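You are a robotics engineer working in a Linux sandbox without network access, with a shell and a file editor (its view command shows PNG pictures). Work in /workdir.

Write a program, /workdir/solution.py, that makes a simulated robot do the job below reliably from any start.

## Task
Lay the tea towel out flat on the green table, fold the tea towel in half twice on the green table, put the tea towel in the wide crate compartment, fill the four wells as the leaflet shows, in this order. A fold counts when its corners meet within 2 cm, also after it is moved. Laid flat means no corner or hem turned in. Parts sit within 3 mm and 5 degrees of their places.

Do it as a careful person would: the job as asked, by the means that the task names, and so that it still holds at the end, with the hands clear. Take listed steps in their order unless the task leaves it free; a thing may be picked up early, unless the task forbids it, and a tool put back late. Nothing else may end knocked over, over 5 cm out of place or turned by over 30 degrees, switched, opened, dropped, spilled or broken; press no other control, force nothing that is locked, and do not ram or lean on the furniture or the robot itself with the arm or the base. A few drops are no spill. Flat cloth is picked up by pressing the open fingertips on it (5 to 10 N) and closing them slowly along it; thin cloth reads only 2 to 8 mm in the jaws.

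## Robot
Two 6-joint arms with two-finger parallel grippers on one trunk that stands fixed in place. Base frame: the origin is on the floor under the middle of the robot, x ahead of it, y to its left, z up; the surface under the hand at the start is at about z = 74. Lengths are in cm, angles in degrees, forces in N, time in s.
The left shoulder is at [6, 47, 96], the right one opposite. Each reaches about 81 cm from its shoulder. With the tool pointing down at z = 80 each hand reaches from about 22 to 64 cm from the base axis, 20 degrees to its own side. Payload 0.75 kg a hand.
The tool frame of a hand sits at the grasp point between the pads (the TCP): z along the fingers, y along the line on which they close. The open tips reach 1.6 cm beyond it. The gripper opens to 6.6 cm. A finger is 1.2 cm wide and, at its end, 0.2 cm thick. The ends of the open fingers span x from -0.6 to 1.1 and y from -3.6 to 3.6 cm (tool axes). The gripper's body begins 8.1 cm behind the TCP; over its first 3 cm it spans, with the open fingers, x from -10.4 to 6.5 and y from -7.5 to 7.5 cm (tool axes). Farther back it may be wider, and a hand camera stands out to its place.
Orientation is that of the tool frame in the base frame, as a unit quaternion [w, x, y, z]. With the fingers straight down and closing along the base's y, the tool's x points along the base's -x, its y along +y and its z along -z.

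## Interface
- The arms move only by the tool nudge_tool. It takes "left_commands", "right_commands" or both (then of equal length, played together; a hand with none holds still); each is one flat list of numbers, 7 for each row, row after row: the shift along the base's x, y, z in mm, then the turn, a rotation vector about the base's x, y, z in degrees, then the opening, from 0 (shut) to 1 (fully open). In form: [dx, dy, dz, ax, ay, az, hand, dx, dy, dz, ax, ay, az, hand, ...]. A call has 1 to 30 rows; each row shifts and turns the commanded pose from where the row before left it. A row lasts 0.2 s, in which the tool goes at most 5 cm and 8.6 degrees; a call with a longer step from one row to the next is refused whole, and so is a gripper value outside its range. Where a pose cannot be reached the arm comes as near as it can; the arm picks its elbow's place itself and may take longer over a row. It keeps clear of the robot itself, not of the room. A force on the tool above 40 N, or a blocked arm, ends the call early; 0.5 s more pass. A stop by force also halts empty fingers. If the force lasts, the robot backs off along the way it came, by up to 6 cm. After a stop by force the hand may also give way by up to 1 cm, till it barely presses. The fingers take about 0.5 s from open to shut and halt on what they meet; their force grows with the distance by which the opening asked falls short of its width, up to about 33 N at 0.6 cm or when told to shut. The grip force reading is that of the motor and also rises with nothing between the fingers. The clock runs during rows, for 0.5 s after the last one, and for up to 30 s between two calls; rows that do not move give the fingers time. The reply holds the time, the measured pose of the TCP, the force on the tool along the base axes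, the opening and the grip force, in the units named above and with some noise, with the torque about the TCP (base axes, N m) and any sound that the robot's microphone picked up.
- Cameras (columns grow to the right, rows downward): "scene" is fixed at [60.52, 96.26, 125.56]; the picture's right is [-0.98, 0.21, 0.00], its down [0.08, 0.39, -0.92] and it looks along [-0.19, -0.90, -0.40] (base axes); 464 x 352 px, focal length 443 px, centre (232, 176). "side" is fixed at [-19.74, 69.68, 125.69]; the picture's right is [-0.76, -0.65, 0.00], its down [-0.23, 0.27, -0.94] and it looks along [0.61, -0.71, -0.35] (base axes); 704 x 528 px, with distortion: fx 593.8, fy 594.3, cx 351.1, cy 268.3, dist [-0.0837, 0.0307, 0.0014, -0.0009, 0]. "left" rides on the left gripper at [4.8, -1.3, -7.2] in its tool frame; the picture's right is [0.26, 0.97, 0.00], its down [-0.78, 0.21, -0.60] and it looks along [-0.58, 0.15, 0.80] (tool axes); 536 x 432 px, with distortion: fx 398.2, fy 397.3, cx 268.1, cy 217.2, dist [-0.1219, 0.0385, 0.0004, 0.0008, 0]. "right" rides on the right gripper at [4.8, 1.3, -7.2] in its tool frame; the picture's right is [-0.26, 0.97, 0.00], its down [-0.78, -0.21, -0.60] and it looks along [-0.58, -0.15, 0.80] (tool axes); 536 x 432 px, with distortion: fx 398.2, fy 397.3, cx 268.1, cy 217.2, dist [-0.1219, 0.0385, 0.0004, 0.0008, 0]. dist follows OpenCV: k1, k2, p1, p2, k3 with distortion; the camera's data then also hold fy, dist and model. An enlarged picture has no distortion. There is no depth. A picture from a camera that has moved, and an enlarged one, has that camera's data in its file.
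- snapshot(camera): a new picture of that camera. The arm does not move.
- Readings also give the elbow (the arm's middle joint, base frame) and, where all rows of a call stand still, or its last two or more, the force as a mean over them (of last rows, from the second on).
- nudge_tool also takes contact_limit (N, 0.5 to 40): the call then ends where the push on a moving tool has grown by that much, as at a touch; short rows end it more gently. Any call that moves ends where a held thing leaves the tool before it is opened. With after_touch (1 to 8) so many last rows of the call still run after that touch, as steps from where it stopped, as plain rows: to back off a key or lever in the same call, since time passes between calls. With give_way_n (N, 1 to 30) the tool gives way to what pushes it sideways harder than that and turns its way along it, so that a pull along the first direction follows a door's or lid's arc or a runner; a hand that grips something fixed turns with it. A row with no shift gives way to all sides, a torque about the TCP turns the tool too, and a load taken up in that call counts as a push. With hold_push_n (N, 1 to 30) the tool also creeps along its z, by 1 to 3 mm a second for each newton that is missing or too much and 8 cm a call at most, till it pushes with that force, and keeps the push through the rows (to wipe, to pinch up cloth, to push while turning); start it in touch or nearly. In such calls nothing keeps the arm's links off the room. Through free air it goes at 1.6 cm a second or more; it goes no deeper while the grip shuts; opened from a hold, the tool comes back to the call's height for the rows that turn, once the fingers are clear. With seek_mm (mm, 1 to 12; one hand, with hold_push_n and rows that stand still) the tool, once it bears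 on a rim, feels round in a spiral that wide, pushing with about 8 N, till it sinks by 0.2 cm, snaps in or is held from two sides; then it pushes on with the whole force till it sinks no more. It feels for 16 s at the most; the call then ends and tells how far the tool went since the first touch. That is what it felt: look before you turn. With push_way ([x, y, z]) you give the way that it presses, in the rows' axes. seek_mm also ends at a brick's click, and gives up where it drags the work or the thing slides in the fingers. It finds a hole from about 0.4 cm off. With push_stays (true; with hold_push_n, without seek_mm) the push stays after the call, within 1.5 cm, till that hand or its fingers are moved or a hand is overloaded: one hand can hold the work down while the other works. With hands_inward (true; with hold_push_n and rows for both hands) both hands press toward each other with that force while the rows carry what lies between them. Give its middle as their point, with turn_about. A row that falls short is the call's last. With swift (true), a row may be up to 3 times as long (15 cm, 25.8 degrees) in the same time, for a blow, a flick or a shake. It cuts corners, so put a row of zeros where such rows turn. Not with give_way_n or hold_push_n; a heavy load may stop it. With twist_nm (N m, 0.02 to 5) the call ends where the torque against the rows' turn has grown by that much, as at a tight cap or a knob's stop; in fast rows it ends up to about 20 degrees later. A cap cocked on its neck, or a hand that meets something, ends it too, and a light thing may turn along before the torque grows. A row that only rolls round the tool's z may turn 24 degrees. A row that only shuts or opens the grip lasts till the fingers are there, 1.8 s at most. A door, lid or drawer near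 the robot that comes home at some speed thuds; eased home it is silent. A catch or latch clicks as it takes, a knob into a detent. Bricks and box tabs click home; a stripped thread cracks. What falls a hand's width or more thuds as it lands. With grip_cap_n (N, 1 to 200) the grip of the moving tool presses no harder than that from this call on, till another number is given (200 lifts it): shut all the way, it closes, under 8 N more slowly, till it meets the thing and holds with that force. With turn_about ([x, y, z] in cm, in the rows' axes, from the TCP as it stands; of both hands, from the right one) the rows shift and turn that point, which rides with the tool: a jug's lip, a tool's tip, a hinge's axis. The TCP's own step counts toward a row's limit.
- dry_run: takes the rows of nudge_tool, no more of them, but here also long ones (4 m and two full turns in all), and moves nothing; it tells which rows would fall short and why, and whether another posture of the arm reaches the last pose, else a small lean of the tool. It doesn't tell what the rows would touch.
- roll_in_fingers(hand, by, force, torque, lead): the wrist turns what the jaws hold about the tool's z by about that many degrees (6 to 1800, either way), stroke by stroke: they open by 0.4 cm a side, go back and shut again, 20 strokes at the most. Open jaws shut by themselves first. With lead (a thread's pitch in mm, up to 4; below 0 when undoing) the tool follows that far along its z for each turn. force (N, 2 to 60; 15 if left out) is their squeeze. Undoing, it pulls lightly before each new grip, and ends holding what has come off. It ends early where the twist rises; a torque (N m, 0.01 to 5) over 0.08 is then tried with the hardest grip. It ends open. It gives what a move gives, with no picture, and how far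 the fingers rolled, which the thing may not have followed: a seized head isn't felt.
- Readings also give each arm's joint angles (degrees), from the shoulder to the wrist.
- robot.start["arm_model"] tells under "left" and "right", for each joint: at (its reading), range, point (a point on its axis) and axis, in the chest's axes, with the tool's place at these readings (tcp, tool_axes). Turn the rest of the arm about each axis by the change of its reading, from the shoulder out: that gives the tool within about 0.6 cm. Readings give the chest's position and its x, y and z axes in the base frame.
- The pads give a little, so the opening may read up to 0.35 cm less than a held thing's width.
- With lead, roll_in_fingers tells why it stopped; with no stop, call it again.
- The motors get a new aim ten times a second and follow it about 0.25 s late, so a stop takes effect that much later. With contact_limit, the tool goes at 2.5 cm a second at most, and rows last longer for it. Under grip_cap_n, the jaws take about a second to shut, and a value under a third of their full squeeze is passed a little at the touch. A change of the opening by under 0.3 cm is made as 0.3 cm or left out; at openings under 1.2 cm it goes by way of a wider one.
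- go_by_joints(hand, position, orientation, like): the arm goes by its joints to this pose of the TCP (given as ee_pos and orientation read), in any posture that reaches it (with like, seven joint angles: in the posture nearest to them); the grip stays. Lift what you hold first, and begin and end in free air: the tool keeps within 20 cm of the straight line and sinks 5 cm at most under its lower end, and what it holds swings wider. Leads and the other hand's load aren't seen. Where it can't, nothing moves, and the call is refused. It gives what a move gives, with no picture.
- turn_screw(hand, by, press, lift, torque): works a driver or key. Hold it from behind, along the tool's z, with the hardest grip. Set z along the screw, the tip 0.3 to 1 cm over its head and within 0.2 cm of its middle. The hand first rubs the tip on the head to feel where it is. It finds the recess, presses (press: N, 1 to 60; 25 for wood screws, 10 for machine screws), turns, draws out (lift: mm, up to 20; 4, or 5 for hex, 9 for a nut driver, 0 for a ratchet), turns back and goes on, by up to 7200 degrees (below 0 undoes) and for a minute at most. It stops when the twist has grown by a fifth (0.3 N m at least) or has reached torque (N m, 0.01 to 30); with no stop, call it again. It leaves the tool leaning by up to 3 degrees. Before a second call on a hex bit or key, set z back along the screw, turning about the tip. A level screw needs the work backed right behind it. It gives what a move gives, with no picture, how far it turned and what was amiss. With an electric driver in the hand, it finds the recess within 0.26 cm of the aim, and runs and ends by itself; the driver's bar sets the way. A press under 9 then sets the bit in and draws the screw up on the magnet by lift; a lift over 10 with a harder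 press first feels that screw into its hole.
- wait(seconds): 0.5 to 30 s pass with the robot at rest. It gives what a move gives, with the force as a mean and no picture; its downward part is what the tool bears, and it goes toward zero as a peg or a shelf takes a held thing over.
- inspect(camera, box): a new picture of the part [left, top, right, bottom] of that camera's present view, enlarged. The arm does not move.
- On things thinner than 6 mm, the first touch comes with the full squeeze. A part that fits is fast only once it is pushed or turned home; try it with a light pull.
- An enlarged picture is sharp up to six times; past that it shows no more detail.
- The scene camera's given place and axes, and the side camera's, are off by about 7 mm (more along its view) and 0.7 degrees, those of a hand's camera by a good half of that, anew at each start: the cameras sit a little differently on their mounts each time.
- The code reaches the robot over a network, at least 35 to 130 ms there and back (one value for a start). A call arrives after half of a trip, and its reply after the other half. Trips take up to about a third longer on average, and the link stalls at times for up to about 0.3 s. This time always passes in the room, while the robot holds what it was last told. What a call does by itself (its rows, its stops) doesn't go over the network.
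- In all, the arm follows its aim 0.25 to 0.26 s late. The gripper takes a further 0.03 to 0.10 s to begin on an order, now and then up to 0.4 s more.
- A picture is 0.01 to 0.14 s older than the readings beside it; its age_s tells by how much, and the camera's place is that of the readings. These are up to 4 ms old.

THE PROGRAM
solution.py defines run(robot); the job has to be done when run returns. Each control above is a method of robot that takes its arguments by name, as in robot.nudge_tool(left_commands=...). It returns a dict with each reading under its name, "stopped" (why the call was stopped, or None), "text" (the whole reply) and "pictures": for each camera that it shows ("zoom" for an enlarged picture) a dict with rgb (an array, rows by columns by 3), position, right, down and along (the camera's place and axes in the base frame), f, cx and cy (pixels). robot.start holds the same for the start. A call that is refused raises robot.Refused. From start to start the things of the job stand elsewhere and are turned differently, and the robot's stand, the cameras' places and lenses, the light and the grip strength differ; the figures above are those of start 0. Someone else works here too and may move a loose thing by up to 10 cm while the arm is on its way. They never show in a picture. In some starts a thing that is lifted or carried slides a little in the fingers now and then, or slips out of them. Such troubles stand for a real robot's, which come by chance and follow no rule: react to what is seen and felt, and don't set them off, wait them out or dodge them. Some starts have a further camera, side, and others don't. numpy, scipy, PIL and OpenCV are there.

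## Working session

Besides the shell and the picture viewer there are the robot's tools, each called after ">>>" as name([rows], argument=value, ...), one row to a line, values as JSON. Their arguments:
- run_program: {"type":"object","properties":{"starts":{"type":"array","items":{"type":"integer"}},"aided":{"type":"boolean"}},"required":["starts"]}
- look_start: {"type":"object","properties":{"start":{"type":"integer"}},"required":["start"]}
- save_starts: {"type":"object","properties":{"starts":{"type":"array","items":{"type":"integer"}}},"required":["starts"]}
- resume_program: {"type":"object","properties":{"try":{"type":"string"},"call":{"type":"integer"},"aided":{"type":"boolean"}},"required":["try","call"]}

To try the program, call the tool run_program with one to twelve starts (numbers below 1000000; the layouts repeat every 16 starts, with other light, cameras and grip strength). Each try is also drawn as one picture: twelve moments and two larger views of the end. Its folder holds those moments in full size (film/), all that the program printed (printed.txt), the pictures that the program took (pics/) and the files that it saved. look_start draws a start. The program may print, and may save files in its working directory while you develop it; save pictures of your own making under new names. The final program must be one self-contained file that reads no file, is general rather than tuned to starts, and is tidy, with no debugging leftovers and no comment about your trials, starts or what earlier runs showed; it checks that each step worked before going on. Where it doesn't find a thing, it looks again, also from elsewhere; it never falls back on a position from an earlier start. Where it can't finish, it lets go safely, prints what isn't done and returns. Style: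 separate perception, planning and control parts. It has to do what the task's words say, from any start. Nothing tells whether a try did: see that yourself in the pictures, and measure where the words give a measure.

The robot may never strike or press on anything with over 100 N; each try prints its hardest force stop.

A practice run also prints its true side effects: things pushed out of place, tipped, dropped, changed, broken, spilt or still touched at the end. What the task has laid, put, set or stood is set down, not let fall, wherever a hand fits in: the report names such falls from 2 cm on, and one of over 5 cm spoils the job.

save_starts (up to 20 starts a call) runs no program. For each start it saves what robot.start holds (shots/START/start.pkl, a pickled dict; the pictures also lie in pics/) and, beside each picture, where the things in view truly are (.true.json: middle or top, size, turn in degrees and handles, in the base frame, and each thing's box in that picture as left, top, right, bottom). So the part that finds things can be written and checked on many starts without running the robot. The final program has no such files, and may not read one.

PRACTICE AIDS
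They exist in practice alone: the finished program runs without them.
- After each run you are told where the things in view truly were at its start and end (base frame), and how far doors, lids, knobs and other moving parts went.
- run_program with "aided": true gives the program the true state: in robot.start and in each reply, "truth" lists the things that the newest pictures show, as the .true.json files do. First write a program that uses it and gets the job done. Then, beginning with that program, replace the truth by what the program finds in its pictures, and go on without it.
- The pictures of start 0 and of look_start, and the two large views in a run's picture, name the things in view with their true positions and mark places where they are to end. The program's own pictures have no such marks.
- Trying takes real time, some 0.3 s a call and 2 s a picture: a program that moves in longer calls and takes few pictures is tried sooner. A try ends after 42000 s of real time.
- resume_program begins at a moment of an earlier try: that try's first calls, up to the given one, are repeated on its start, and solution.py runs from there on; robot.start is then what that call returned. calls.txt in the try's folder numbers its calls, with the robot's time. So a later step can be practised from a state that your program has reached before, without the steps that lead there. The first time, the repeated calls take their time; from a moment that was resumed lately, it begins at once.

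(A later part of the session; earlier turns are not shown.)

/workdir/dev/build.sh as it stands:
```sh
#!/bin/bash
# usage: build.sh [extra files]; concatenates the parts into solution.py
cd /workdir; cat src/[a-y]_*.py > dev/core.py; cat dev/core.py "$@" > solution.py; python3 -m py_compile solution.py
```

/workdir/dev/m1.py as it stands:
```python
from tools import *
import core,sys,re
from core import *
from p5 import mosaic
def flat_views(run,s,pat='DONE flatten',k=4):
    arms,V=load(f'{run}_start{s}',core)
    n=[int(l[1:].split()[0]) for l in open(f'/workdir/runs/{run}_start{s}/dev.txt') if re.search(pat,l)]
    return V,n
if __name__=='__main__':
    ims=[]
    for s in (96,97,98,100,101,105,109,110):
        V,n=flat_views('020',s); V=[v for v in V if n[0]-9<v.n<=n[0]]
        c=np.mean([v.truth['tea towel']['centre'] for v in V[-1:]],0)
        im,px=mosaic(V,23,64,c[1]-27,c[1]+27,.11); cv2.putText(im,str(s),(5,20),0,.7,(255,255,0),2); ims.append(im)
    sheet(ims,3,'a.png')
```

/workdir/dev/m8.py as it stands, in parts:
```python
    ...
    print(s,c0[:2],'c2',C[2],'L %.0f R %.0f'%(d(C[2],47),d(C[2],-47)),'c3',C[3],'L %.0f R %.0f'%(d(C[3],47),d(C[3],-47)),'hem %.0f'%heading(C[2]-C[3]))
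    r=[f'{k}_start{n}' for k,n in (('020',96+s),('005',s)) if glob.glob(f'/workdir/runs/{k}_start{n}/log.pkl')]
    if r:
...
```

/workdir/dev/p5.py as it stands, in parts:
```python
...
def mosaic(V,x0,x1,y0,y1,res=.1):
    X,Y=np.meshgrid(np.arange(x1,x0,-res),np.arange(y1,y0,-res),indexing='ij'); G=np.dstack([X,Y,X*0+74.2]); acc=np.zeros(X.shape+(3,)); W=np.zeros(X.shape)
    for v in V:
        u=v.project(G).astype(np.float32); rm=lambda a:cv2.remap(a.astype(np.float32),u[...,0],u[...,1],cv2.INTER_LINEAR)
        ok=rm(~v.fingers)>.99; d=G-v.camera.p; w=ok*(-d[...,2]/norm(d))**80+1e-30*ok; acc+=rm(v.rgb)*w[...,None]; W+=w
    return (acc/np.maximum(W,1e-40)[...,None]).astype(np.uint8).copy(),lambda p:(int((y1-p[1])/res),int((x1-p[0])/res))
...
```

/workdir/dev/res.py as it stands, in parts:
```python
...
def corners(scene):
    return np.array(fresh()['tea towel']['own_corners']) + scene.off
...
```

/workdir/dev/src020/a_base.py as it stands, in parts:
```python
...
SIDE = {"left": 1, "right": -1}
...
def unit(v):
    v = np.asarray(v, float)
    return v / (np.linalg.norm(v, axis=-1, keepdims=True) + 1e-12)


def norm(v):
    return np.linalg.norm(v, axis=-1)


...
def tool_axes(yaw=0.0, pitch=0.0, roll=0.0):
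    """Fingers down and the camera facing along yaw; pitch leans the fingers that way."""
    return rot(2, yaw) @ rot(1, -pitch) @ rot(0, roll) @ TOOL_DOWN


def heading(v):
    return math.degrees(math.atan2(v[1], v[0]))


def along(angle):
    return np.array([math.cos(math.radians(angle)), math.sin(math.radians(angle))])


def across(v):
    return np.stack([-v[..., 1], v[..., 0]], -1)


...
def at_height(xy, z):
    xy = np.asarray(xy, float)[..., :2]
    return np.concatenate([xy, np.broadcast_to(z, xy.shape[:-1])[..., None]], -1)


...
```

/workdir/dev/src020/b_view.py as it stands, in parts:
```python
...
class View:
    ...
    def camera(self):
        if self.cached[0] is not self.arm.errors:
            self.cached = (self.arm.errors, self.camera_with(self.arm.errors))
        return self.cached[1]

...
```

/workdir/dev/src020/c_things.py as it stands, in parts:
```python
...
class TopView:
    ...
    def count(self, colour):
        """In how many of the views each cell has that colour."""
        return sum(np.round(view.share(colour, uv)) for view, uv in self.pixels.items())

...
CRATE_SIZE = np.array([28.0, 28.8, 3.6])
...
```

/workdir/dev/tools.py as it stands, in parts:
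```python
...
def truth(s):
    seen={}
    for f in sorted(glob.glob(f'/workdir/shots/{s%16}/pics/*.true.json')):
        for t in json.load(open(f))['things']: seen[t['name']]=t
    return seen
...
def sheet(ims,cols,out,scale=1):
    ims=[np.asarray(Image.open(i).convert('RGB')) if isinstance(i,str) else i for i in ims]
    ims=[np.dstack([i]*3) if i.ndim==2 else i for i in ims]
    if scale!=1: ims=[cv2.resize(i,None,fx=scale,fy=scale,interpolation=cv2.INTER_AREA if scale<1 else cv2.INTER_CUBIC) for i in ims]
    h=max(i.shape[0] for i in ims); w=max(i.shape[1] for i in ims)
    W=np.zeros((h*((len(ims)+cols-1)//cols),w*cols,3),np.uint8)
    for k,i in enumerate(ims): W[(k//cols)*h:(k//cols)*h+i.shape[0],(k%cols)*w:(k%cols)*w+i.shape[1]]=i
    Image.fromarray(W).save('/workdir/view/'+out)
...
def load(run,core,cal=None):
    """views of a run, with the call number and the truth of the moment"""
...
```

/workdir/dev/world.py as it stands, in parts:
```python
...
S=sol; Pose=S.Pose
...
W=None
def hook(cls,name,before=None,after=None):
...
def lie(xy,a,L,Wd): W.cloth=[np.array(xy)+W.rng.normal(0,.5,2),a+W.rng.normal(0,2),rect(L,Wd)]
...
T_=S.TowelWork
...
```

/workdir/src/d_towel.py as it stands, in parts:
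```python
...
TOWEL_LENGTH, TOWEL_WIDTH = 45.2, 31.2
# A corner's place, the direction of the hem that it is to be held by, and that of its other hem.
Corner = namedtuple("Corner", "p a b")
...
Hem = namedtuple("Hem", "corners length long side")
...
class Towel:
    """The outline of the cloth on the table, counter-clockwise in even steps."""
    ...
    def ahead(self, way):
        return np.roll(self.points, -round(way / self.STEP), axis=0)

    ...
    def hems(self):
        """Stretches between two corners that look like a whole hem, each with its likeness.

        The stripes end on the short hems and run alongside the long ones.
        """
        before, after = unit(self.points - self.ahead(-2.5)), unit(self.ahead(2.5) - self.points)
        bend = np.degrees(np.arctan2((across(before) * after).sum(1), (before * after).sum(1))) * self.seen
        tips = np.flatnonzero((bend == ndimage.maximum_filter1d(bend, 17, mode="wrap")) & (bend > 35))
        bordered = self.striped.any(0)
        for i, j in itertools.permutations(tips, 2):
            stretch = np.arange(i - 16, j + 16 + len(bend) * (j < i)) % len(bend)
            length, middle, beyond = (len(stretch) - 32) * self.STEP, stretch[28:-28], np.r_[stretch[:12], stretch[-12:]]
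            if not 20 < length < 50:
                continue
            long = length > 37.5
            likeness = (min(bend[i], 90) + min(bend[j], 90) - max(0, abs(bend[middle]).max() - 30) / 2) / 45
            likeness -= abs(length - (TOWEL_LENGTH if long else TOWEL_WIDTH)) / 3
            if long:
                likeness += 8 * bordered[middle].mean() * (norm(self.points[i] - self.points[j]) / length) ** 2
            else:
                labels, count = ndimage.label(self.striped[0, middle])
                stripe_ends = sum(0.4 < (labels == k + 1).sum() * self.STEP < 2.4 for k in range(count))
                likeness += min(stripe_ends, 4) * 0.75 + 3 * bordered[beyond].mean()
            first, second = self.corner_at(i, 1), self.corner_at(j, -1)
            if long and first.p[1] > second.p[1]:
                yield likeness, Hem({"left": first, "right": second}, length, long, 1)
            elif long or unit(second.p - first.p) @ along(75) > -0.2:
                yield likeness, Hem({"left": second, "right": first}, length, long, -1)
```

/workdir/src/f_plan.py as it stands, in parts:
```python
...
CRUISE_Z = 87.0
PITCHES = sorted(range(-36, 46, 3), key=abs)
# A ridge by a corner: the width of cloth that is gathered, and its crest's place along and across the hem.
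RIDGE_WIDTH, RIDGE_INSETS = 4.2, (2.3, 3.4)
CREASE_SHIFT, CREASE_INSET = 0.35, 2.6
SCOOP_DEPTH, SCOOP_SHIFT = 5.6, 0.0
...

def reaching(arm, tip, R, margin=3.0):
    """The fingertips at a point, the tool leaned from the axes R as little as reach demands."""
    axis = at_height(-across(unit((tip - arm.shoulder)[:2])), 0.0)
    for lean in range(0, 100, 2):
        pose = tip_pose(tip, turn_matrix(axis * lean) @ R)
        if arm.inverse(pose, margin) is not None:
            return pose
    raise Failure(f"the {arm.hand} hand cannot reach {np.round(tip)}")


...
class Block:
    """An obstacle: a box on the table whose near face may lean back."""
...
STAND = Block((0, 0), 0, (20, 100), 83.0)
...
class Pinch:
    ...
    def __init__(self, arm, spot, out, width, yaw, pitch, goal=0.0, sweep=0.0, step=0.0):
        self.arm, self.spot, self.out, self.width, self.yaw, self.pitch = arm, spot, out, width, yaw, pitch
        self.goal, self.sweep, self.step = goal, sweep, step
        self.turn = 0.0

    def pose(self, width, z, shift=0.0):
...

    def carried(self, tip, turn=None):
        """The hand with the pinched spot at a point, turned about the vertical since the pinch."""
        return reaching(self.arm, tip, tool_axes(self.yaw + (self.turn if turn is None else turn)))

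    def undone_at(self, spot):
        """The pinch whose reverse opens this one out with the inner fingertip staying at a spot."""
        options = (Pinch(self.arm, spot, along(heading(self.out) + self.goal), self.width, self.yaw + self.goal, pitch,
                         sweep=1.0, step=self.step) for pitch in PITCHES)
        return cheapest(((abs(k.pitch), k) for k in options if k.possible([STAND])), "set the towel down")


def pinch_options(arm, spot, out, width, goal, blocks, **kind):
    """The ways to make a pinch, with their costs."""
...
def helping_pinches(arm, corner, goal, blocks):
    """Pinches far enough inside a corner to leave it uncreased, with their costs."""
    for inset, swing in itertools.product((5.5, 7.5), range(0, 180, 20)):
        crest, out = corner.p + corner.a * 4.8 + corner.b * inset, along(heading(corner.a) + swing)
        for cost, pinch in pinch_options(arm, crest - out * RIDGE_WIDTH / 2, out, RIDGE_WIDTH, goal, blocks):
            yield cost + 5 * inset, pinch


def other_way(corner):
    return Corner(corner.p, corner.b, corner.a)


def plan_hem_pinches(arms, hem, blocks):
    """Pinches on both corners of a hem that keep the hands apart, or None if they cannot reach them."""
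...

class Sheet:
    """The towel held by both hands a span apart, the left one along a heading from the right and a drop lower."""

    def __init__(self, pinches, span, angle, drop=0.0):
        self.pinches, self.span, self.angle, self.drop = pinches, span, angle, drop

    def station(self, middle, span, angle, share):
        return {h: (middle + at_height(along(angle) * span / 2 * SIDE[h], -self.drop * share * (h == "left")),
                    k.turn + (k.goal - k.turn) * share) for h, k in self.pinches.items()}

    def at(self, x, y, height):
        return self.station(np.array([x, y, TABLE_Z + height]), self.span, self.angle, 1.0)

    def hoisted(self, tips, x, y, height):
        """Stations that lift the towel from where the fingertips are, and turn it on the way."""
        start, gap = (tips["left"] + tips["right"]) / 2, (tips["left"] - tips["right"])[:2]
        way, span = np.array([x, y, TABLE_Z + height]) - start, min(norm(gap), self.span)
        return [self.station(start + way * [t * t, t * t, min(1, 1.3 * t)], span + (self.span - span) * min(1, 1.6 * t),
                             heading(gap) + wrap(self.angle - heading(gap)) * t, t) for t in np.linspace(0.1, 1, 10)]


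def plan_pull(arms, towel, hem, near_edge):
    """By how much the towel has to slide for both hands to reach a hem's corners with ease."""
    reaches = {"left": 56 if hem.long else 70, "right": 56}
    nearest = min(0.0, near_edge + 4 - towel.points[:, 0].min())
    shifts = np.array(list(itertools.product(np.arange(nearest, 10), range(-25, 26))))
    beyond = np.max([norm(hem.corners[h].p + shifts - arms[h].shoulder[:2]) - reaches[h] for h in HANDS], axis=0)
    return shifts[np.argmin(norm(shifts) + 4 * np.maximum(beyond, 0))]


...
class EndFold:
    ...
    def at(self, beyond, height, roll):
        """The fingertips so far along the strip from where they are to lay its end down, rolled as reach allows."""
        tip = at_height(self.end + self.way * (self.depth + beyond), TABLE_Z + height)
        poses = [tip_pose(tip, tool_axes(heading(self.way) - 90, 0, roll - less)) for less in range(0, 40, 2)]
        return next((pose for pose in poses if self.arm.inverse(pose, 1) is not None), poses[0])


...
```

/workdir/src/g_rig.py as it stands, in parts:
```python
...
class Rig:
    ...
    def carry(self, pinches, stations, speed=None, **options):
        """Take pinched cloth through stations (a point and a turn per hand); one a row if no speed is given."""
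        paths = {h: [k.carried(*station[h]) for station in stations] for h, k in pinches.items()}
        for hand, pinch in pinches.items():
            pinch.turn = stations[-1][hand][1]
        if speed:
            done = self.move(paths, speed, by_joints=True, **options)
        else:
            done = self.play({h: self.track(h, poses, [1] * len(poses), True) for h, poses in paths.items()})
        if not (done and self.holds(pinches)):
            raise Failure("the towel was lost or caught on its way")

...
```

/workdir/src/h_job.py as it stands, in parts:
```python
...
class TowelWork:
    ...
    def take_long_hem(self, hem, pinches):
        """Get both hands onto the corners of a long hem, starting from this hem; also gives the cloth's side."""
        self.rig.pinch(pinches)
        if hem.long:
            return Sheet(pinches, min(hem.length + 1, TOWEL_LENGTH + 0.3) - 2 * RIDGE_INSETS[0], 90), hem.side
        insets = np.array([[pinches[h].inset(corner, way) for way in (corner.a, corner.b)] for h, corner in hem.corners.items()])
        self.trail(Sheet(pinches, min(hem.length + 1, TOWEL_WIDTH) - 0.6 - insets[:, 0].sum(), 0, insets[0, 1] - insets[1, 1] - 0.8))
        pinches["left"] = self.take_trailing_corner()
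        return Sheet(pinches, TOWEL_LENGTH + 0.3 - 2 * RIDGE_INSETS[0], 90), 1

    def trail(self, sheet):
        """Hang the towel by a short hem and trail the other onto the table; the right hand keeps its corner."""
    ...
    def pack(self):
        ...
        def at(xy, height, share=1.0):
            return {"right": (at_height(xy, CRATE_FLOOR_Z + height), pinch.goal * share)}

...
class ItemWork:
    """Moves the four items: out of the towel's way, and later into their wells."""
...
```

```bash
cd /workdir; sed -i 's/CREASE_SHIFT, CREASE_INSET = 0.35, 2.6/CREASE_SHIFT, CREASE_INSET = 0.6, 2.6/' src/f_plan.py; dev/build.sh; cd dev; cat world.py; cat wall.sh
```

```text
"""drawn stand-in of the room for dry checks of the whole program"""
import sys,pickle,numpy as np,importlib.util,cv2,time,traceback
from tools import start,truth,Rot,sheet
spec=importlib.util.spec_from_file_location('sol','/workdir/solution.py'); sol=importlib.util.module_from_spec(spec); spec.loader.exec_module(sol)
S=sol; Pose=S.Pose
N=('candle tin','wax melt bar','blue matchbox','small oil bottle')
COL=dict(table=(140,170,135),cloth=(220,220,220),red=(200,90,90),wood=(200,164,105),gold=(200,172,63),lilac=(177,160,210),blue=(55,100,165),amber=(160,80,36),floor=(82,82,82))
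HEAPS=pickle.load(open('/workdir/dev/heaps.pkl','rb'))
def rect(L,W):
    m=np.zeros((600,600),np.uint8); x,y=np.meshgrid(*[np.arange(-30,30,.1)]*2,indexing='ij')
    m[(abs(x)<W/2)&(abs(y)<L/2)]=1; m[(m>0)&((abs(abs(x)-W/2+1.5)<.5)|(abs(abs(x)-W/2+3.5)<.5))]=2; return m
class World:
    Refused=RuntimeError
    def __init__(s,n,seed=0):
        s.rng=np.random.default_rng(seed+n); n%=16; s.n=n; T=truth(n); s.start=dict(start(n)); s.r=dict(s.start); s.g=S.Rig(s); s.aim=dict(s.g.aim); s.t=0; s.calls=0; s.pics=0
        s.c=np.array(T['green table']['top'][:2]); s.crate=S.CRATE.resting(s.c-[12.95,30],0)
        lf=T.get('leaflet'); s.leaf=S.LEAFLET.resting(lf['centre'][:2],lf['yaw']+90) if lf else S.LEAFLET.resting(s.crate.p[:2]+[30,2],0)
        s.items={it:it.resting(T[k]['centre'][:2],T[k]['yaw']) for it,k in zip(S.ITEMS,N)}
        like=n if n in HEAPS else min(HEAPS,key=lambda k:S.norm(HEAPS[k][0]-T['tea towel']['centre'][:2]))
        s.cloth=[np.array(T['tea towel']['centre'][:2]),0.,HEAPS[like][1]]; s.held={}; s.ims=[]; s.least={}; s.where={}; s.mounts={}; s.stage='start'; s.slip=0
        for h in S.HANDS:
            v=S.View(s.start['pictures'][h],s.g.arms[h],s.g.read_joints(h),6.6); s.mounts[h]=v
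            s.mounts[h].dirs=v.local_rays(np.dstack(np.meshgrid(np.arange(536),np.arange(432))).reshape(-1,2)).astype(np.float32)
    def near(s,k,v):
        if v<.5 and v<s.least.get((s.stage,k),9): s.where[k]=[f.name for f in traceback.extract_stack()[:-2] if f.name!='g'][-6:-1]+[S.tip_of(s.tool(h)).round(0).tolist() for h in S.HANDS]
        s.least[s.stage,k]=min(s.least.get((s.stage,k),9),v)
    def q(s,h): return np.array(s.r[h+'_joint angles'])[S.Arm.JOINTS]
    def tool(s,h): return s.g.arms[h].forward(s.q(h))
    def nudge_tool(s,**kw):
        r=s.r=dict(s.r,stopped=None,text='',pictures={}); r.pop('arm_model',0); s.calls+=1
        R={h:np.reshape(kw[h+'_commands'],(-1,7)) for h in S.HANDS if h+'_commands' in kw}; n=len(next(iter(R.values()))); assert 1<=n<=30 and all(len(x)==n for x in R.values())
        for i in range(n):
          if r['stopped']: break
          for h in R:
            row=R[h][i]; a=s.g.arms[h]
            assert S.norm(row[:3])<=50 and S.norm(row[3:6])<=8.6 and 0<=row[6]<=1,row
            s.aim[h]=Pose(s.aim[h].p+row[:3]/10,S.turn_matrix(row[3:6])@s.aim[h].R); q=a.inverse(s.aim[h],-12)
            assert q is not None,(h,s.aim[h])
            if ((q<a.low-.5)|(q>a.high+.5)).any(): print('  limit',s.stage,h,q)
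            F=a.sag(q)-a.rest_error(q,1); q=np.clip(s.q(h),q+a.sag(q)-F,q+a.sag(q)+F); r[h+'_joint angles']=list(np.insert(q,2,0))
            P=a.forward(q); w=row[6]*6.6; r[h+'_opening']=max(.7 if s.stage=='pack' else .2,w)
            if h in s.held:
                it,rel,wd=s.held[h]; s.items[it]=S.moved_by(P,rel); r[h+'_opening']=max(w,wd-.15)
                slip=s.slip and 75.5<s.items[it].p[2]-it.size[2]/2 and s.rng.random()<s.slip and s.calls-s.gripped<3
                if w>wd or slip:
                    p=s.items[it]; inwell=S.norm((S.seated_in(it,s.crate)[0].p-p.p)[:2])<.3 and not slip; z=74+it.size[2]/2+.5*inwell
                    up=p.R[2,2]; del s.held[h]
                    if abs(up)>.9: s.items[it]=Pose(S.at_height(p.p,z),S.rot(2,S.heading(p.R[:,0])))
                    else: s.items[it]=it.resting(p.p[:2],S.heading(p.R[:,2])+90,S.rot(0,90))
                    if not slip and (abs(p.p[2]-s.items[it].p[2])>.5 or .1<abs(up)<.99 or up<-.9 and it.round): print('  released',it.name,'from %.1f up %.2f'%(p.p[2]-s.items[it].p[2],up))
                    if slip:
                        r[h+'_opening']=.01; r['stopped']='left the tool'; s.gripped=-9
                        if s.rng.random()<.8: s.items[it]=it.resting(p.p[:2]+s.rng.normal(0,2,2),s.rng.uniform(0,360),S.rot(0,90))
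            elif w<.1 and 'grip_cap_n' in kw:
                for it,p in s.items.items():
                    loc=(p.p+it.points@p.R.T-P.p)@P.R
                    if loc[:,0].min()<.25<loc[:,0].max() and abs(loc[:,1]).max()<3.6 and loc[:,2].min()<1.4<loc[:,2].max()+1:
                        s.held[h]=(it,Pose(P.R.T@(p.p-P.p),P.R.T@p.R),np.ptp(loc[:,1])); r[h+'_opening']=np.ptp(loc[:,1])-.15; s.gripped=s.calls
          B={h:S.arm_balls(s.g.arms[h],s.q(h),r[h+'_opening']) for h in S.HANDS}; near=s.near
          near('hands',S.gap_between(*B.values()))
          for h in R:
            near('stand',S.gap_to_blocks(B[h],[S.STAND])); near('leaf',S.gap_to_blocks(B[h],[S.block_of(S.LEAFLET,s.leaf)]))
            near('body-table',(B[h][0][8:,2]-B[h][1][8:]).min()-74 if S.tip_of(s.tool(h))[1]<s.c[1]+57 else 9)
            near('body-crate',S.gap_to_blocks((B[h][0][8:],B[h][1][8:]),[S.block_of(S.CRATE,s.crate)]))
            for it,p in s.items.items():
                if it.name not in s.stage and s.stage!='clear': near(it.name,S.gap_to_blocks(B[h],[S.block_of(it,p)]))
        s.t+=n*.2+.6; r['t']=s.t; return r
    def snapshot(s,camera):
        s.pics+=1; v=s.mounts[camera]; v.q=s.q(camera); v.cached=(None,None); cam=v.camera; d=v.dirs@cam.R.T.astype(np.float32)
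        k=np.where(d[:,2]<-.01,(74.05-cam.p[2])/np.minimum(d[:,2],-.01),1e4); xy=cam.p[:2]+d[:,:2]*k[:,None]
        im=np.where((abs(xy-s.c)<[34,59]).all(1)[:,None],COL['table'],COL['floor']).astype(np.uint8)
        if s.cloth:
            ij=np.clip(np.round(((xy-s.cloth[0])@S.rot(2,s.cloth[1])[:2,:2]+30)/.1),0,599).astype(int); m=s.cloth[2][ij[:,0],ij[:,1]]
            cl=lambda im:(im.__setitem__(m==1,COL['cloth']),im.__setitem__(m==2,COL['red']))
            cl(im)
        im=im.reshape(432,536,3)
        def paint(pts,col):
            if ((pts-cam.p)@cam.R[:,2]).min()>1: cv2.fillConvexPoly(im,cv2.convexHull(np.round(v.project(pts)*16).astype(np.int32)),col,shift=4)
        dense=lambda P:np.vstack([a+(b-a)*t for a in P for b in P for t in (.25,.5)]+[P])
        paint(dense(s.leaf.p+S.LEAFLET.points@s.leaf.R.T),COL['cloth']); paint(dense(s.crate.p+S.CRATE.points@s.crate.R.T),COL['wood'])
        for it in S.ITEMS: paint(s.crate.p+S.well_rim(it)[:,:3]@s.crate.R.T,(120,98,63))
        if s.cloth and s.stage in('pack','wells') and S.norm(s.cloth[0]-s.crate.p[:2])<9: cl(im.reshape(-1,3))
        for it,p in sorted(s.items.items(),key=lambda x:-S.norm(x[1].p-cam.p)):
            for part in it.parts:
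                P=p.p+part@p.R.T
                if 74.3<p.p[2]-it.size[2]/2<77 and S.norm((p.p-s.crate.p)[:2])<16: P[:,2]=np.maximum(P[:,2],77.6)
                paint(P,COL[it.colour])
        im=np.clip(im+s.rng.normal(0,1.5,im.shape),0,255).astype(np.uint8); s.ims.append(im)
        return dict(pictures={camera:dict(s.start['pictures'][camera],rgb=im,position=cam.p,right=cam.R[:,0],down=cam.R[:,1],along=cam.R[:,2])})
W=None
def hook(cls,name,before=None,after=None):
    f=getattr(cls,name)
    def g(self,*a,**k):
        t=W.t
        if before: before(self,*a)
        r=f(self,*a,**k)
        if after: after(self,r,*a)
        return r
    setattr(cls,name,g)
S.calibrate_by_features=lambda arms,m:1.; S.Matches=lambda v:None
def stage(n): return lambda self,*a:(setattr(W,'stage',n if isinstance(n,str) else n(*a)),W.times.append((W.stage,round(W.t))))
def lie(xy,a,L,Wd): W.cloth=[np.array(xy)+W.rng.normal(0,.5,2),a+W.rng.normal(0,2),rect(L,Wd)]
def skid(self,r,hand,poses,*a):
    p,q=S.tip_of(poses[0])[:2],S.tip_of(poses[-1])[:2]; d=S.wrap(S.heading(poses[-1].R[:,1])-S.heading(poses[0].R[:,1]))
    if a[0]==1.5:
        it=min(W.items,key=lambda k:S.norm(W.items[k].p[:2]-p)); W.items[it]=Pose(W.items[it].p+S.at_height(q-p,0.),W.items[it].R); print('  dragged',it.name); return
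    W.cloth[0]=q+S.rot(2,d)[:2,:2]@(W.cloth[0]-p); W.cloth[1]+=d
hook(S.Rig,'skid',after=skid)
T_=S.TowelWork
hook(S.ItemWork,'clear_table',stage('clear')); hook(T_,'flatten',stage('flatten')); hook(T_,'fold_lengthwise',stage('fold1')); hook(T_,'fold_across',stage('fold2')); hook(T_,'pack',stage('pack')); hook(S.ItemWork,'fill_well',stage(lambda it:'well '+it.name))
hook(T_,'trail',after=lambda self,r,*a:lie(self.scene.layout.hanging+[0,13],0,30,29))
def let_go(self,r,pinches,*a):
    L=W.lay; tips=[S.tip_of(W.tool(h))[:2] for h in pinches]
    if W.stage=='flatten': lie([43.5+L.shift,L.towel_y],0,45.2,31.2)
    if W.stage=='fold1': lie(np.mean(tips,0)-[7.5,0],0,45.2,15.9)
    if W.stage=='pack': W.cloth=[(W.crate.p+W.crate.R@S.at_height(S.COMPARTMENT,0.))[:2],90,rect(22.6,15.9)]
hook(S.Rig,'let_go',after=let_go); hook(S.Scene,'survey',after=lambda self,r,*a:setattr(W,'lay',self.layout))
def overhang(self,r,strip,length,edge):
    tip=S.tip_of(W.tool('left')); W.end=strip.ends['right']+strip.leftward*(np.clip(8-strip.ends['right'][1],0,15)+2); W.cloth=[W.end+strip.leftward*15,S.heading(strip.leftward)-90,rect(30,15.9)]; W.way=strip.leftward
hook(T_,'take_overhang',after=overhang)
hook(T_,'see_packet',before=lambda self,hand,spot:lie(W.end+W.way*11.3,S.heading(W.way)-90,22.6,15.9) if hand=='left' else None)
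def fail(self,*a): Exception.__init__(self,*a); 'lost or caught' in a[0] or print('  Failure t=%.0f'%W.t,*a,[f.name for f in traceback.extract_stack()[-7:-1] if f.name!='g'])
S.Failure.__init__=fail
if 'trace' in sys.argv:
    hook(S.ItemWork,'transfer',before=lambda self,hand,it,grip,goal,*a:print('  t%.0f'%W.t,hand[0],it.name[:5],self.scene.places[it].p.round(),'up %.0f'%self.scene.places[it].R[2,2],'axis %.0f'%S.heading(self.scene.places[it].R[:,2]),'->',goal.p.round(),'up %.0f'%goal.R[2,2],'yaw %.0f'%S.heading(goal.R[:,0]),'w %.1f'%grip.width))
if __name__=='__main__':
    np.set_printoptions(precision=2)
    for n in map(int,[a for a in sys.argv[1:] if a.isdigit()]):
        W=World(n); W.times=[]; W.slip=.15*('slip' in sys.argv); t0=time.process_time(); print('== start',n)
        try: S.run(W)
        except Exception: print(traceback.format_exc()[-900:])
        print('  t %.0f cpu %.0f calls %d pics %d'%(W.t,time.process_time()-t0,W.calls,W.pics),[t for _,t in W.times],{k:round(float(v),1) for k,v in W.least.items() if v<.8})
        print('  wells',[round(float(S.norm(p.p-S.seated_in(it,W.crate)[0].p)),2) for it,p in W.items.items()])
        for k,v in W.where.items(): print('  near',k,v)
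        sheet(W.ims[20:68],8,'w.png',.4)
#!/bin/bash
export OMP_NUM_THREADS=1 OPENBLAS_NUM_THREADS=1; cd /workdir/dev
python3 world.py 0 1 2 3 4 5 6 7 "$@" > /tmp/a.txt 2>&1 &  python3 world.py 8 9 10 11 12 13 14 15 "$@" > /tmp/b.txt 2>&1; wait; cat /tmp/a.txt /tmp/b.txt | sed 's/Not done.*//' | cut -c1-260
```

```bash
cd /workdir/dev; python3 - <<'E'
s=open('world.py').read()
s=s.replace("lie(self.scene.layout.hanging+[0,13],0,30,29)","lie(self.scene.layout.hanging+[0,-13],0,30,29)")
s=s.replace("    if W.stage=='flatten': lie([43.5+L.shift,L.towel_y],0,45.2,31.2)\n","")
s=s.replace("hook(S.Rig,'let_go',after=let_go);","hook(S.Rig,'unpinch',after=lambda self,r,*a:lie([42+W.lay.shift,W.lay.towel_y],0,45.2,31.2)); hook(S.Rig,'let_go',after=let_go);")
s=s.replace("if 'trace' in sys.argv:","""if 'towel' in sys.argv:
    S.ItemWork.fill_well=lambda *a:None
    hook(T_,'take_long_hem',before=lambda self,hem,P:print('  pinch',[(h[0],k.spot.round(),round(k.yaw),k.pitch,round(k.goal)) for h,k in P.items()]))
    hook(T_,'pull_nearer',before=lambda self,t,p:print('  pull',p))
if 'trace' in sys.argv:""")
open('world.py','w').write(s)
E
time ./wall.sh towel | grep -v wells
```

```text
== start 0
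  pinch [('l', array([56., -2.]), -40, 33, -110), ('r', array([ 56., -14.]), 115, 0, -25)]
  t 261 cpu 11 calls 119 pics 39 [26, 74, 137, 159, 207] {('flatten', 'hands'): 0.0}
  near hands ['run', 'flatten', 'take_long_hem', 'trail', 'jaws', [54.0, -6.0, 98.0], [34.0, -6.0, 102.0]]
== start 1
  pinch [('l', array([49., -7.]), -40, 27, -130), ('r', array([ 54., -18.]), 149, 0, -59)]
  t 288 cpu 11 calls 130 pics 40 [26, 95, 164, 187, 233] {}
== start 2
  pinch [('l', array([48., -1.]), -82, 21, -48), ('r', array([ 39., -10.]), 69, 0, 21)]
  t 286 cpu 13 calls 129 pics 40 [25, 96, 161, 185, 232] {('flatten', 'hands'): -1.5}
  near hands ['take_long_hem', 'trail', 'carry', 'move', 'follow', [53.0, 0.0, 98.0], [35.0, 0.0, 102.0]]
== start 3
  pinch [('l', array([52.,  6.]), -13, 6, -117), ('r', array([50., -6.]), 127, 0, -37)]
  t 284 cpu 11 calls 129 pics 40 [26, 93, 159, 182, 230] {('flatten', 'hands'): -1.5}
  near hands ['take_long_hem', 'trail', 'carry', 'move', 'follow', [53.0, 0.0, 98.0], [35.0, 0.0, 102.0]]
== start 4
  pinch [('l', array([49., -3.]), 93, -36, -63), ('r', array([ 44., -13.]), 61, 0, 29)]
  t 281 cpu 13 calls 130 pics 40 [26, 89, 156, 179, 227] {('flatten', 'hands'): -0.8}
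  near hands ['take_long_hem', 'trail', 'carry', 'move', 'follow', [52.0, -3.0, 81.0], [41.0, -12.0, 82.0]]
== start 5
  pull [-3.92 -3.  ]
  pinch [('l', array([54.,  8.]), -3, 3, -107), ('r', array([50., -4.]), 128, 6, -38)]
  t 281 cpu 15 calls 126 pics 41 [25, 77, 156, 179, 227] {('flatten', 'hands'): -0.5}
  near hands ['run', 'flatten', 'take_long_hem', 'trail', 'jaws', [53.0, 0.0, 99.0], [35.0, 0.0, 102.0]]
== start 6
  pinch [('l', array([45., -6.]), -41, 18, -129), ('r', array([ 50., -18.]), 146, 0, -56)]
  t 276 cpu 13 calls 123 pics 39 [27, 83, 151, 174, 222] {}
== start 7
  pinch [('l', array([58., -1.]), -50, 39, -120), ('r', array([56., -9.]), 143, -9, -41)]
  t 283 cpu 13 calls 130 pics 40 [26, 91, 158, 181, 229] {('flatten', 'hands'): 0.6}
== start 8
  pinch [('l', array([56., -5.]), -38, 42, -92), ('r', array([ 54., -18.]), 126, 0, -36)]
  t 269 cpu 11 calls 119 pics 39 [26, 82, 144, 167, 214] {('flatten', 'hands'): -1.3}
  near hands ['take_long_hem', 'trail', 'carry', 'move', 'follow', [56.0, -6.0, 98.0], [38.0, -6.0, 102.0]]
== start 9
  pinch [('l', array([54., -8.]), -46, 45, -124), ('r', array([ 44., -11.]), 104, 0, -2)]
  t 292 cpu 13 calls 132 pics 40 [26, 94, 167, 190, 238] {('flatten', 'hands'): -1.5, ('flatten', 'body-table'): 0.8}
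  near hands ['take_long_hem', 'trail', 'carry', 'move', 'follow', [57.0, -3.0, 98.0], [39.0, -7.0, 100.0]]
== start 10
  pinch [('l', array([57., -3.]), -39, 42, -111), ('r', array([ 58., -16.]), 115, 0, -25)]
  t 271 cpu 14 calls 120 pics 39 [26, 80, 146, 169, 217] {('flatten', 'hands'): -0.0}
  near hands ['run', 'flatten', 'take_long_hem', 'trail', 'jaws', [54.0, -6.0, 98.0], [34.0, -6.0, 102.0]]
== start 11
  Failure t=76 the oil bottle is not where it was ['run', 'clear_table', 'shift', 'transfer', 'pick']
  pull [0.4 0. ]
  pinch [('l', array([55., -7.]), -44, 45, -106), ('r', array([ 45., -12.]), -86, 0, -4)]
  t 315 cpu 13 calls 141 pics 45 [26, 104, 190, 213, 261] {('flatten', 'hands'): 0.0, ('flatten', 'body-table'): 0.8}
  near hands ['run', 'flatten', 'take_long_hem', 'trail', 'jaws', [54.0, -6.0, 98.0], [34.0, -6.0, 102.0]]
== start 12
  pinch [('l', array([56.,  0.]), -50, 30, -120), ('r', array([53., -9.]), 131, 0, -41)]
  t 281 cpu 13 calls 130 pics 40 [26, 89, 157, 179, 227] {('flatten', 'hands'): 0.4}
  near hands ['take_long_hem', 'trail', 'carry', 'move', 'follow', [59.0, 2.0, 88.0], [49.0, -9.0, 89.0]]
== start 13
  pull [-6.18  6.  ]
  pinch [('l', array([50., -9.]), -57, 42, -113), ('r', array([ 49., -20.]), 117, 0, -27)]
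  t 300 cpu 14 calls 137 pics 42 [26, 92, 175, 198, 244] {}
== start 14
  pull [-7.37  9.  ]
  pinch [('l', array([ 48., -11.]), -66, 42, -104), ('r', array([ 38., -18.]), 88, 0, 2)]
  t 301 cpu 12 calls 137 pics 42 [26, 93, 175, 198, 246] {('flatten', 'hands'): 0.5}
== start 15
  pinch [('l', array([54.,  1.]), -50, 21, -100), ('r', array([ 52., -12.]), 124, 0, -34)]
  t 269 cpu 14 calls 120 pics 39 [26, 78, 144, 167, 214] {('flatten', 'hands'): -0.0}
  near hands ['run', 'flatten', 'take_long_hem', 'trail', 'jaws', [54.0, -6.0, 98.0], [34.0, -6.0, 102.0]]
real	1m50.142s
user	3m29.848s
sys	0m3.186s
```

```bash
cd /workdir/dev; cat > m9.py <<'E'
from m1 import *
import os
ims=[]
if not os.path.exists('h9.pkl'):
  H={}
  for s in range(16):
    T=truth(s); c0=T['green table']['top']; r=[f'{k}_start{n}' for k,n in (('020',96+s),('005',s)) if glob.glob(f'/workdir/runs/{k}_start{n}/log.pkl')]
    if not r: continue
    arms,V=load(r[0],core); V=V[:20]; c=T['tea towel']['centre']; V=sorted(V,key=lambda v:norm(v.camera.p[:2]-c[:2]))[:5]
    N=('candle tin','wax melt bar','blue matchbox','small oil bottle')
    B=[Block((c0[0]-12.95,c0[1]-30),0,CRATE_SIZE/2,77.6)]+[Block(T[n]['centre'],T[n]['yaw'],np.array(T[n]['size'])/2+.5,80) for n in N if n in T]
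    t=Towel(V,np.array((c0[0]-33.3,-45)),np.array((80,c0[1]+58)),B); im,px=mosaic(V,26,72,-28,26,.13)
    H[s]=(t,im,B[:1],arms,c0[0]-34)
  pickle.dump(H,open('h9.pkl','wb'))
H=pickle.load(open('h9.pkl','rb')); px=lambda p:(int((26-p[1])/.13),int((72-p[0])/.13))
for s,(t,im,B,arms,ne) in H.items():
    im=im.copy(); L=sorted(t.hems(),key=lambda h:-h[0]); hem=L[0][1]; P=plan_hem_pinches(arms,hem,B+[STAND])
    cv2.putText(im,f'{s} {hem.length:.0f} '+(str([k.pitch for k in P.values()]) if P else str(plan_pull(arms,t,hem,ne).round())),(5,25),0,.7,(255,255,0),2)
    for k in hem.corners.values(): cv2.line(im,px(k.p),px(k.p+k.a*4),(255,0,255),1); cv2.line(im,px(k.p),px(k.p+k.b*3),(0,255,255),1)
    for k in (P or {}).values():
        for q in (k.spot,k.spot+k.out*k.width): cv2.line(im,px(q-across(k.out)*.7),px(q+across(k.out)*.7),(0,0,255),3)
    ims.append(im)
sheet(ims,4,'a.png')
E
python3 m9.py
```

```text
(no output)
```

View /workdir/view/a.png

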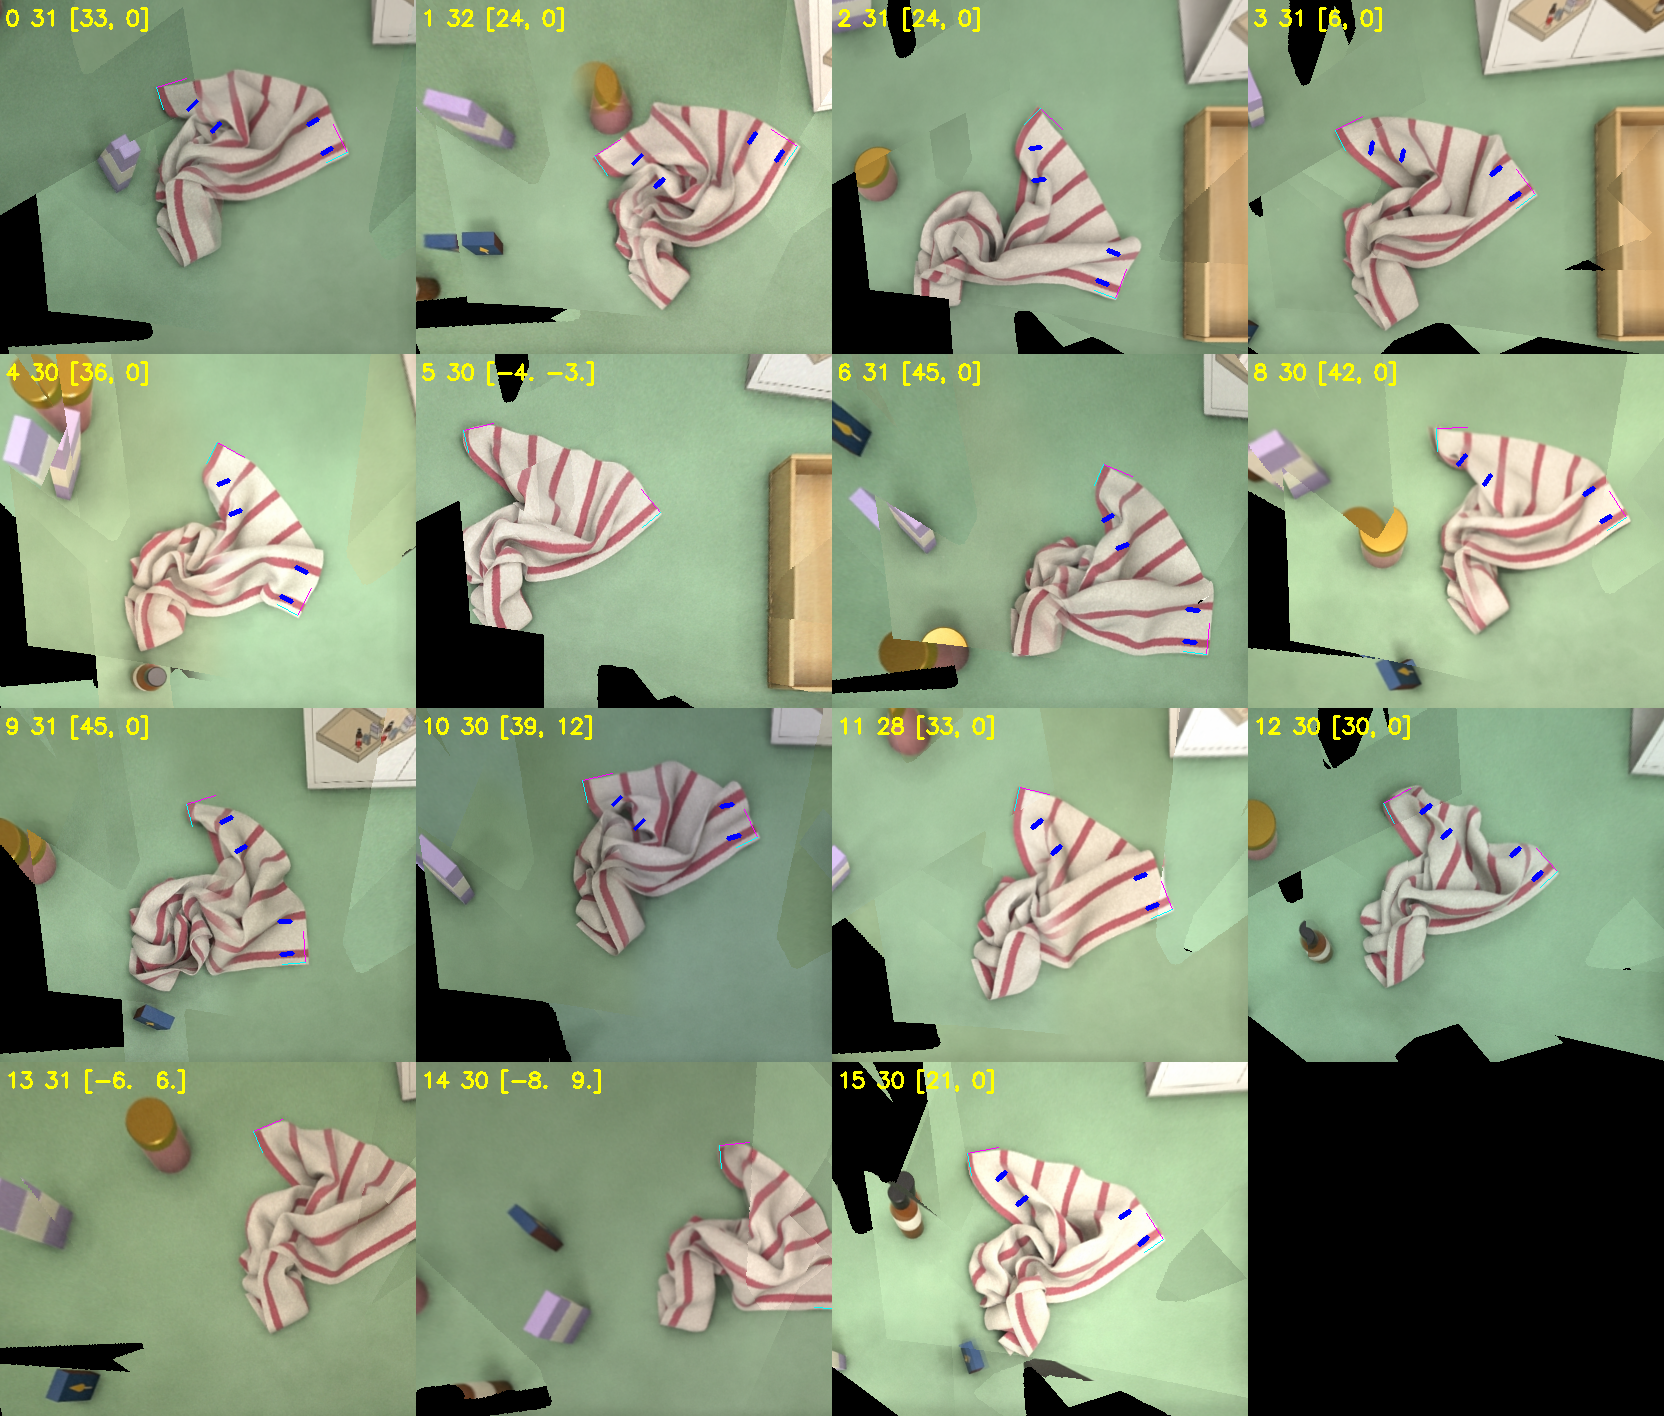

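```bash
cd /workdir; cat > dev/ed.py <<'E'
def sub(f,a,b,end=None):
    s=open('/workdir/src/'+f).read()
    assert s.count(a)==1,(f,a,s.count(a))
    i=s.index(a); j=s.index(end,i) if end else i+len(a)
    open('/workdir/src/'+f,'w').write(s[:i]+b+s[j:])
E
cd dev; python3 - <<'E'
from ed import sub
sub('d_towel.py','''            elif long or unit(second.p - first.p) @ along(75) > -0.2:
                yield likeness, Hem({"left": second, "right": first}, length, long, -1)
''','''            elif long:
                yield likeness, Hem({"left": second, "right": first}, length, long, -1)
            elif unit(second.p - first.p) @ along(75) > -0.2:
                k = j - round(HEM_SPARED / self.STEP)
                way = unit(self.ahead(-2.0)[k] - self.ahead(2.0)[k])
                yield likeness, Hem({"left": Corner(self.points[k], way, -across(way)), "right": first}, length - HEM_SPARED, long, 1)
''')
sub('d_towel.py','''# A corner's place''','''# A short hem is taken so far from its left corner, which is not to be creased.
HEM_SPARED = 7.0
# A corner's place''')
sub('f_plan.py','''    """Pinches far enough inside a corner''','''    """Pinches that raise a ridge across a hem, with their costs."""
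    for inset, swing in itertools.product((3.0, 4.2), range(-45, 46, 15)):
        crest, out = corner.p + corner.b * inset, along(heading(-corner.a) + swing)
        for cost, pinch in pinch_options(arm, crest - out * RIDGE_WIDTH / 2, out, RIDGE_WIDTH, goal, blocks):
            yield cost + 3 * inset + 0.2 * abs(swing), pinch


''','def other_way')
sub('f_plan.py','def reaching(arm, tip, R, margin=3.0):','def reaching(arm, tip, R, margin=3.0, least=0.0):')
sub('f_plan.py','    for lean in range(0, 100, 2):','    for lean in np.arange(least, 100, 2):')
sub('f_plan.py','        self.turn = 0.0\n','        self.turn = self.lean = 0.0\n')
sub('f_plan.py','    def carried(self','''    def carried(self, tip, *attitude):
        """The hand with the pinched spot at a point, turned about the vertical since the pinch, with a least lean."""
        turn, lean = attitude or (self.turn, self.lean)
        return reaching(self.arm, tip, tool_axes(self.yaw + turn), least=lean)

''','    def undone_at')
sub('f_plan.py','class Sheet:','''class Sheet:
    """The towel held by both hands a span apart, the left one along a heading from the right and a drop lower."""

    def __init__(self, pinches, span, angle, drop=0.0):
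        self.pinches, self.span, self.angle, self.drop = pinches, span, angle, drop

    def station(self, middle, span, angle, share):
        """Each hand's point, turn and least lean; hands that are close lean apart."""
        lean = 35.0 * (self.span < 24)
        return {h: (middle + at_height(along(angle) * span / 2 * SIDE[h], -self.drop * share * (h == "left")),
                    k.turn + (k.goal - k.turn) * share, k.lean + (lean - k.lean) * min(1, 3 * share))
                for h, k in self.pinches.items()}

''','    def at(self, x, y, height):')
sub('g_rig.py','            pinch.turn = stations[-1][hand][1]','            pinch.turn, pinch.lean = stations[-1][hand][1:]')
sub('g_rig.py','(a point and a turn per hand)','(a point, a turn and a lean per hand)')
sub('h_job.py','pinch.goal * share)}','pinch.goal * share, 0.0)}')
sub('h_job.py','        self.trail(Sheet(pinches, min(hem.length + 1, TOWEL_WIDTH) - 0.6 - insets[:, 0].sum(), 0, ','''        span = min(hem.length + 1, TOWEL_WIDTH - HEM_SPARED) - 0.6 - insets[:, 0].sum()
        self.trail(Sheet(pinches, span, 20, ''')
sub('f_plan.py','PITCHES = sorted(range(-36, 46, 3), key=abs)','PITCHES = sorted(range(-33, 43, 3), key=abs)')
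sub('f_plan.py','"left": 56 if hem.long else 70,','"left": 56 if hem.long else 68,')
E
./build.sh; rm h9.pkl; python3 m9.py; ./wall.sh towel | grep -v wells
```

```text
== start 0
  pinch [('l', array([58., -3.]), -35, 42, -100), ('r', array([ 56., -14.]), 115, 0, -25)]
  t 261 cpu 10 calls 119 pics 39 [26, 74, 136, 159, 207] {}
== start 1
  pull [-1.13  2.  ]
  pinch [('l', array([52., -5.]), -7, 42, -128), ('r', array([ 53., -16.]), -30, 0, -60)]
  t 300 cpu 9 calls 136 pics 42 [26, 95, 176, 198, 245] {}
== start 2
  pinch [('l', array([48., -3.]), -85, 30, -35), ('r', array([ 39., -10.]), 69, 0, 21)]
  t 286 cpu 9 calls 129 pics 40 [25, 96, 161, 184, 232] {}
== start 3
  pinch [('l', array([54.,  6.]), 1, 9, -91), ('r', array([50., -6.]), 127, 0, -37)]
  t 283 cpu 9 calls 129 pics 40 [26, 93, 158, 181, 229] {}
== start 4
  pinch [('l', array([52., -6.]), -63, 39, -42), ('r', array([ 44., -12.]), -95, 0, 29)]
  t 280 cpu 9 calls 129 pics 40 [26, 89, 154, 177, 225] {}
== start 5
  pull [-3.92 -3.  ]
  pinch [('l', array([54.,  9.]), -15, 6, -75), ('r', array([50., -4.]), 128, 6, -38)]
  t 281 cpu 10 calls 126 pics 41 [25, 77, 156, 179, 227] {}
== start 6
  pull [-0.16  0.  ]
  pinch [('l', array([49., -7.]), -6, 42, -129), ('r', array([ 50., -18.]), -33, 0, -57)]
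  t 289 cpu 10 calls 129 pics 41 [27, 83, 164, 187, 234] {}
== start 7
  pinch [('l', array([59.,  2.]), -31, 30, -59), ('r', array([56., -9.]), 143, -9, -41)]
  t 280 cpu 9 calls 130 pics 40 [26, 91, 155, 178, 226] {}
== start 8
  pull [-6.  6.]
  pinch [('l', array([52., -1.]), -5, 24, -85), ('r', array([ 48., -12.]), -56, 0, -34)]
  t 289 cpu 10 calls 127 pics 41 [26, 82, 164, 187, 233] {}
== start 9
  pinch [('l', array([54., -4.]), -61, 39, -74), ('r', array([ 44., -11.]), 92, 0, -2)]
  t 283 cpu 9 calls 130 pics 40 [26, 94, 158, 181, 228] {}
== start 10
  pull [-6.54  4.  ]
  pinch [('l', array([53., -0.]), -35, 21, -100), ('r', array([ 51., -12.]), -65, 0, -25)]
  t 285 cpu 11 calls 126 pics 41 [26, 80, 160, 183, 231] {}
== start 11
  Failure t=76 the oil bottle is not where it was ['run', 'clear_table', 'shift', 'transfer', 'pick']
  pinch [('l', array([55., -5.]), -43, 39, -77), ('r', array([ 45., -12.]), -87, 0, -3)]
  t 297 cpu 10 calls 133 pics 43 [26, 104, 173, 195, 243] {}
== start 12
  pinch [('l', array([56.,  3.]), -30, 21, -60), ('r', array([53., -9.]), 131, 0, -41)]
  t 278 cpu 9 calls 130 pics 40 [26, 89, 154, 176, 224] {}
== start 13
  pull [-7.18 15.  ]
  pinch [('l', array([53.,  1.]), -31, 18, -74), ('r', array([ 48., -11.]), 118, 0, -28)]
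  t 298 cpu 9 calls 137 pics 42 [26, 92, 172, 195, 242] {}
== start 14
  pull [-12.37  13.  ]
  pinch [('l', array([44., -6.]), -35, 18, -55), ('r', array([ 34., -14.]), 87, 0, 3)]
  t 299 cpu 10 calls 137 pics 42 [26, 93, 173, 196, 243] {}
== start 15
  pinch [('l', array([56.,  1.]), -19, 24, -71), ('r', array([ 52., -12.]), 124, 0, -34)]
  t 267 cpu 9 calls 120 pics 39 [26, 78, 142, 165, 213] {}
```

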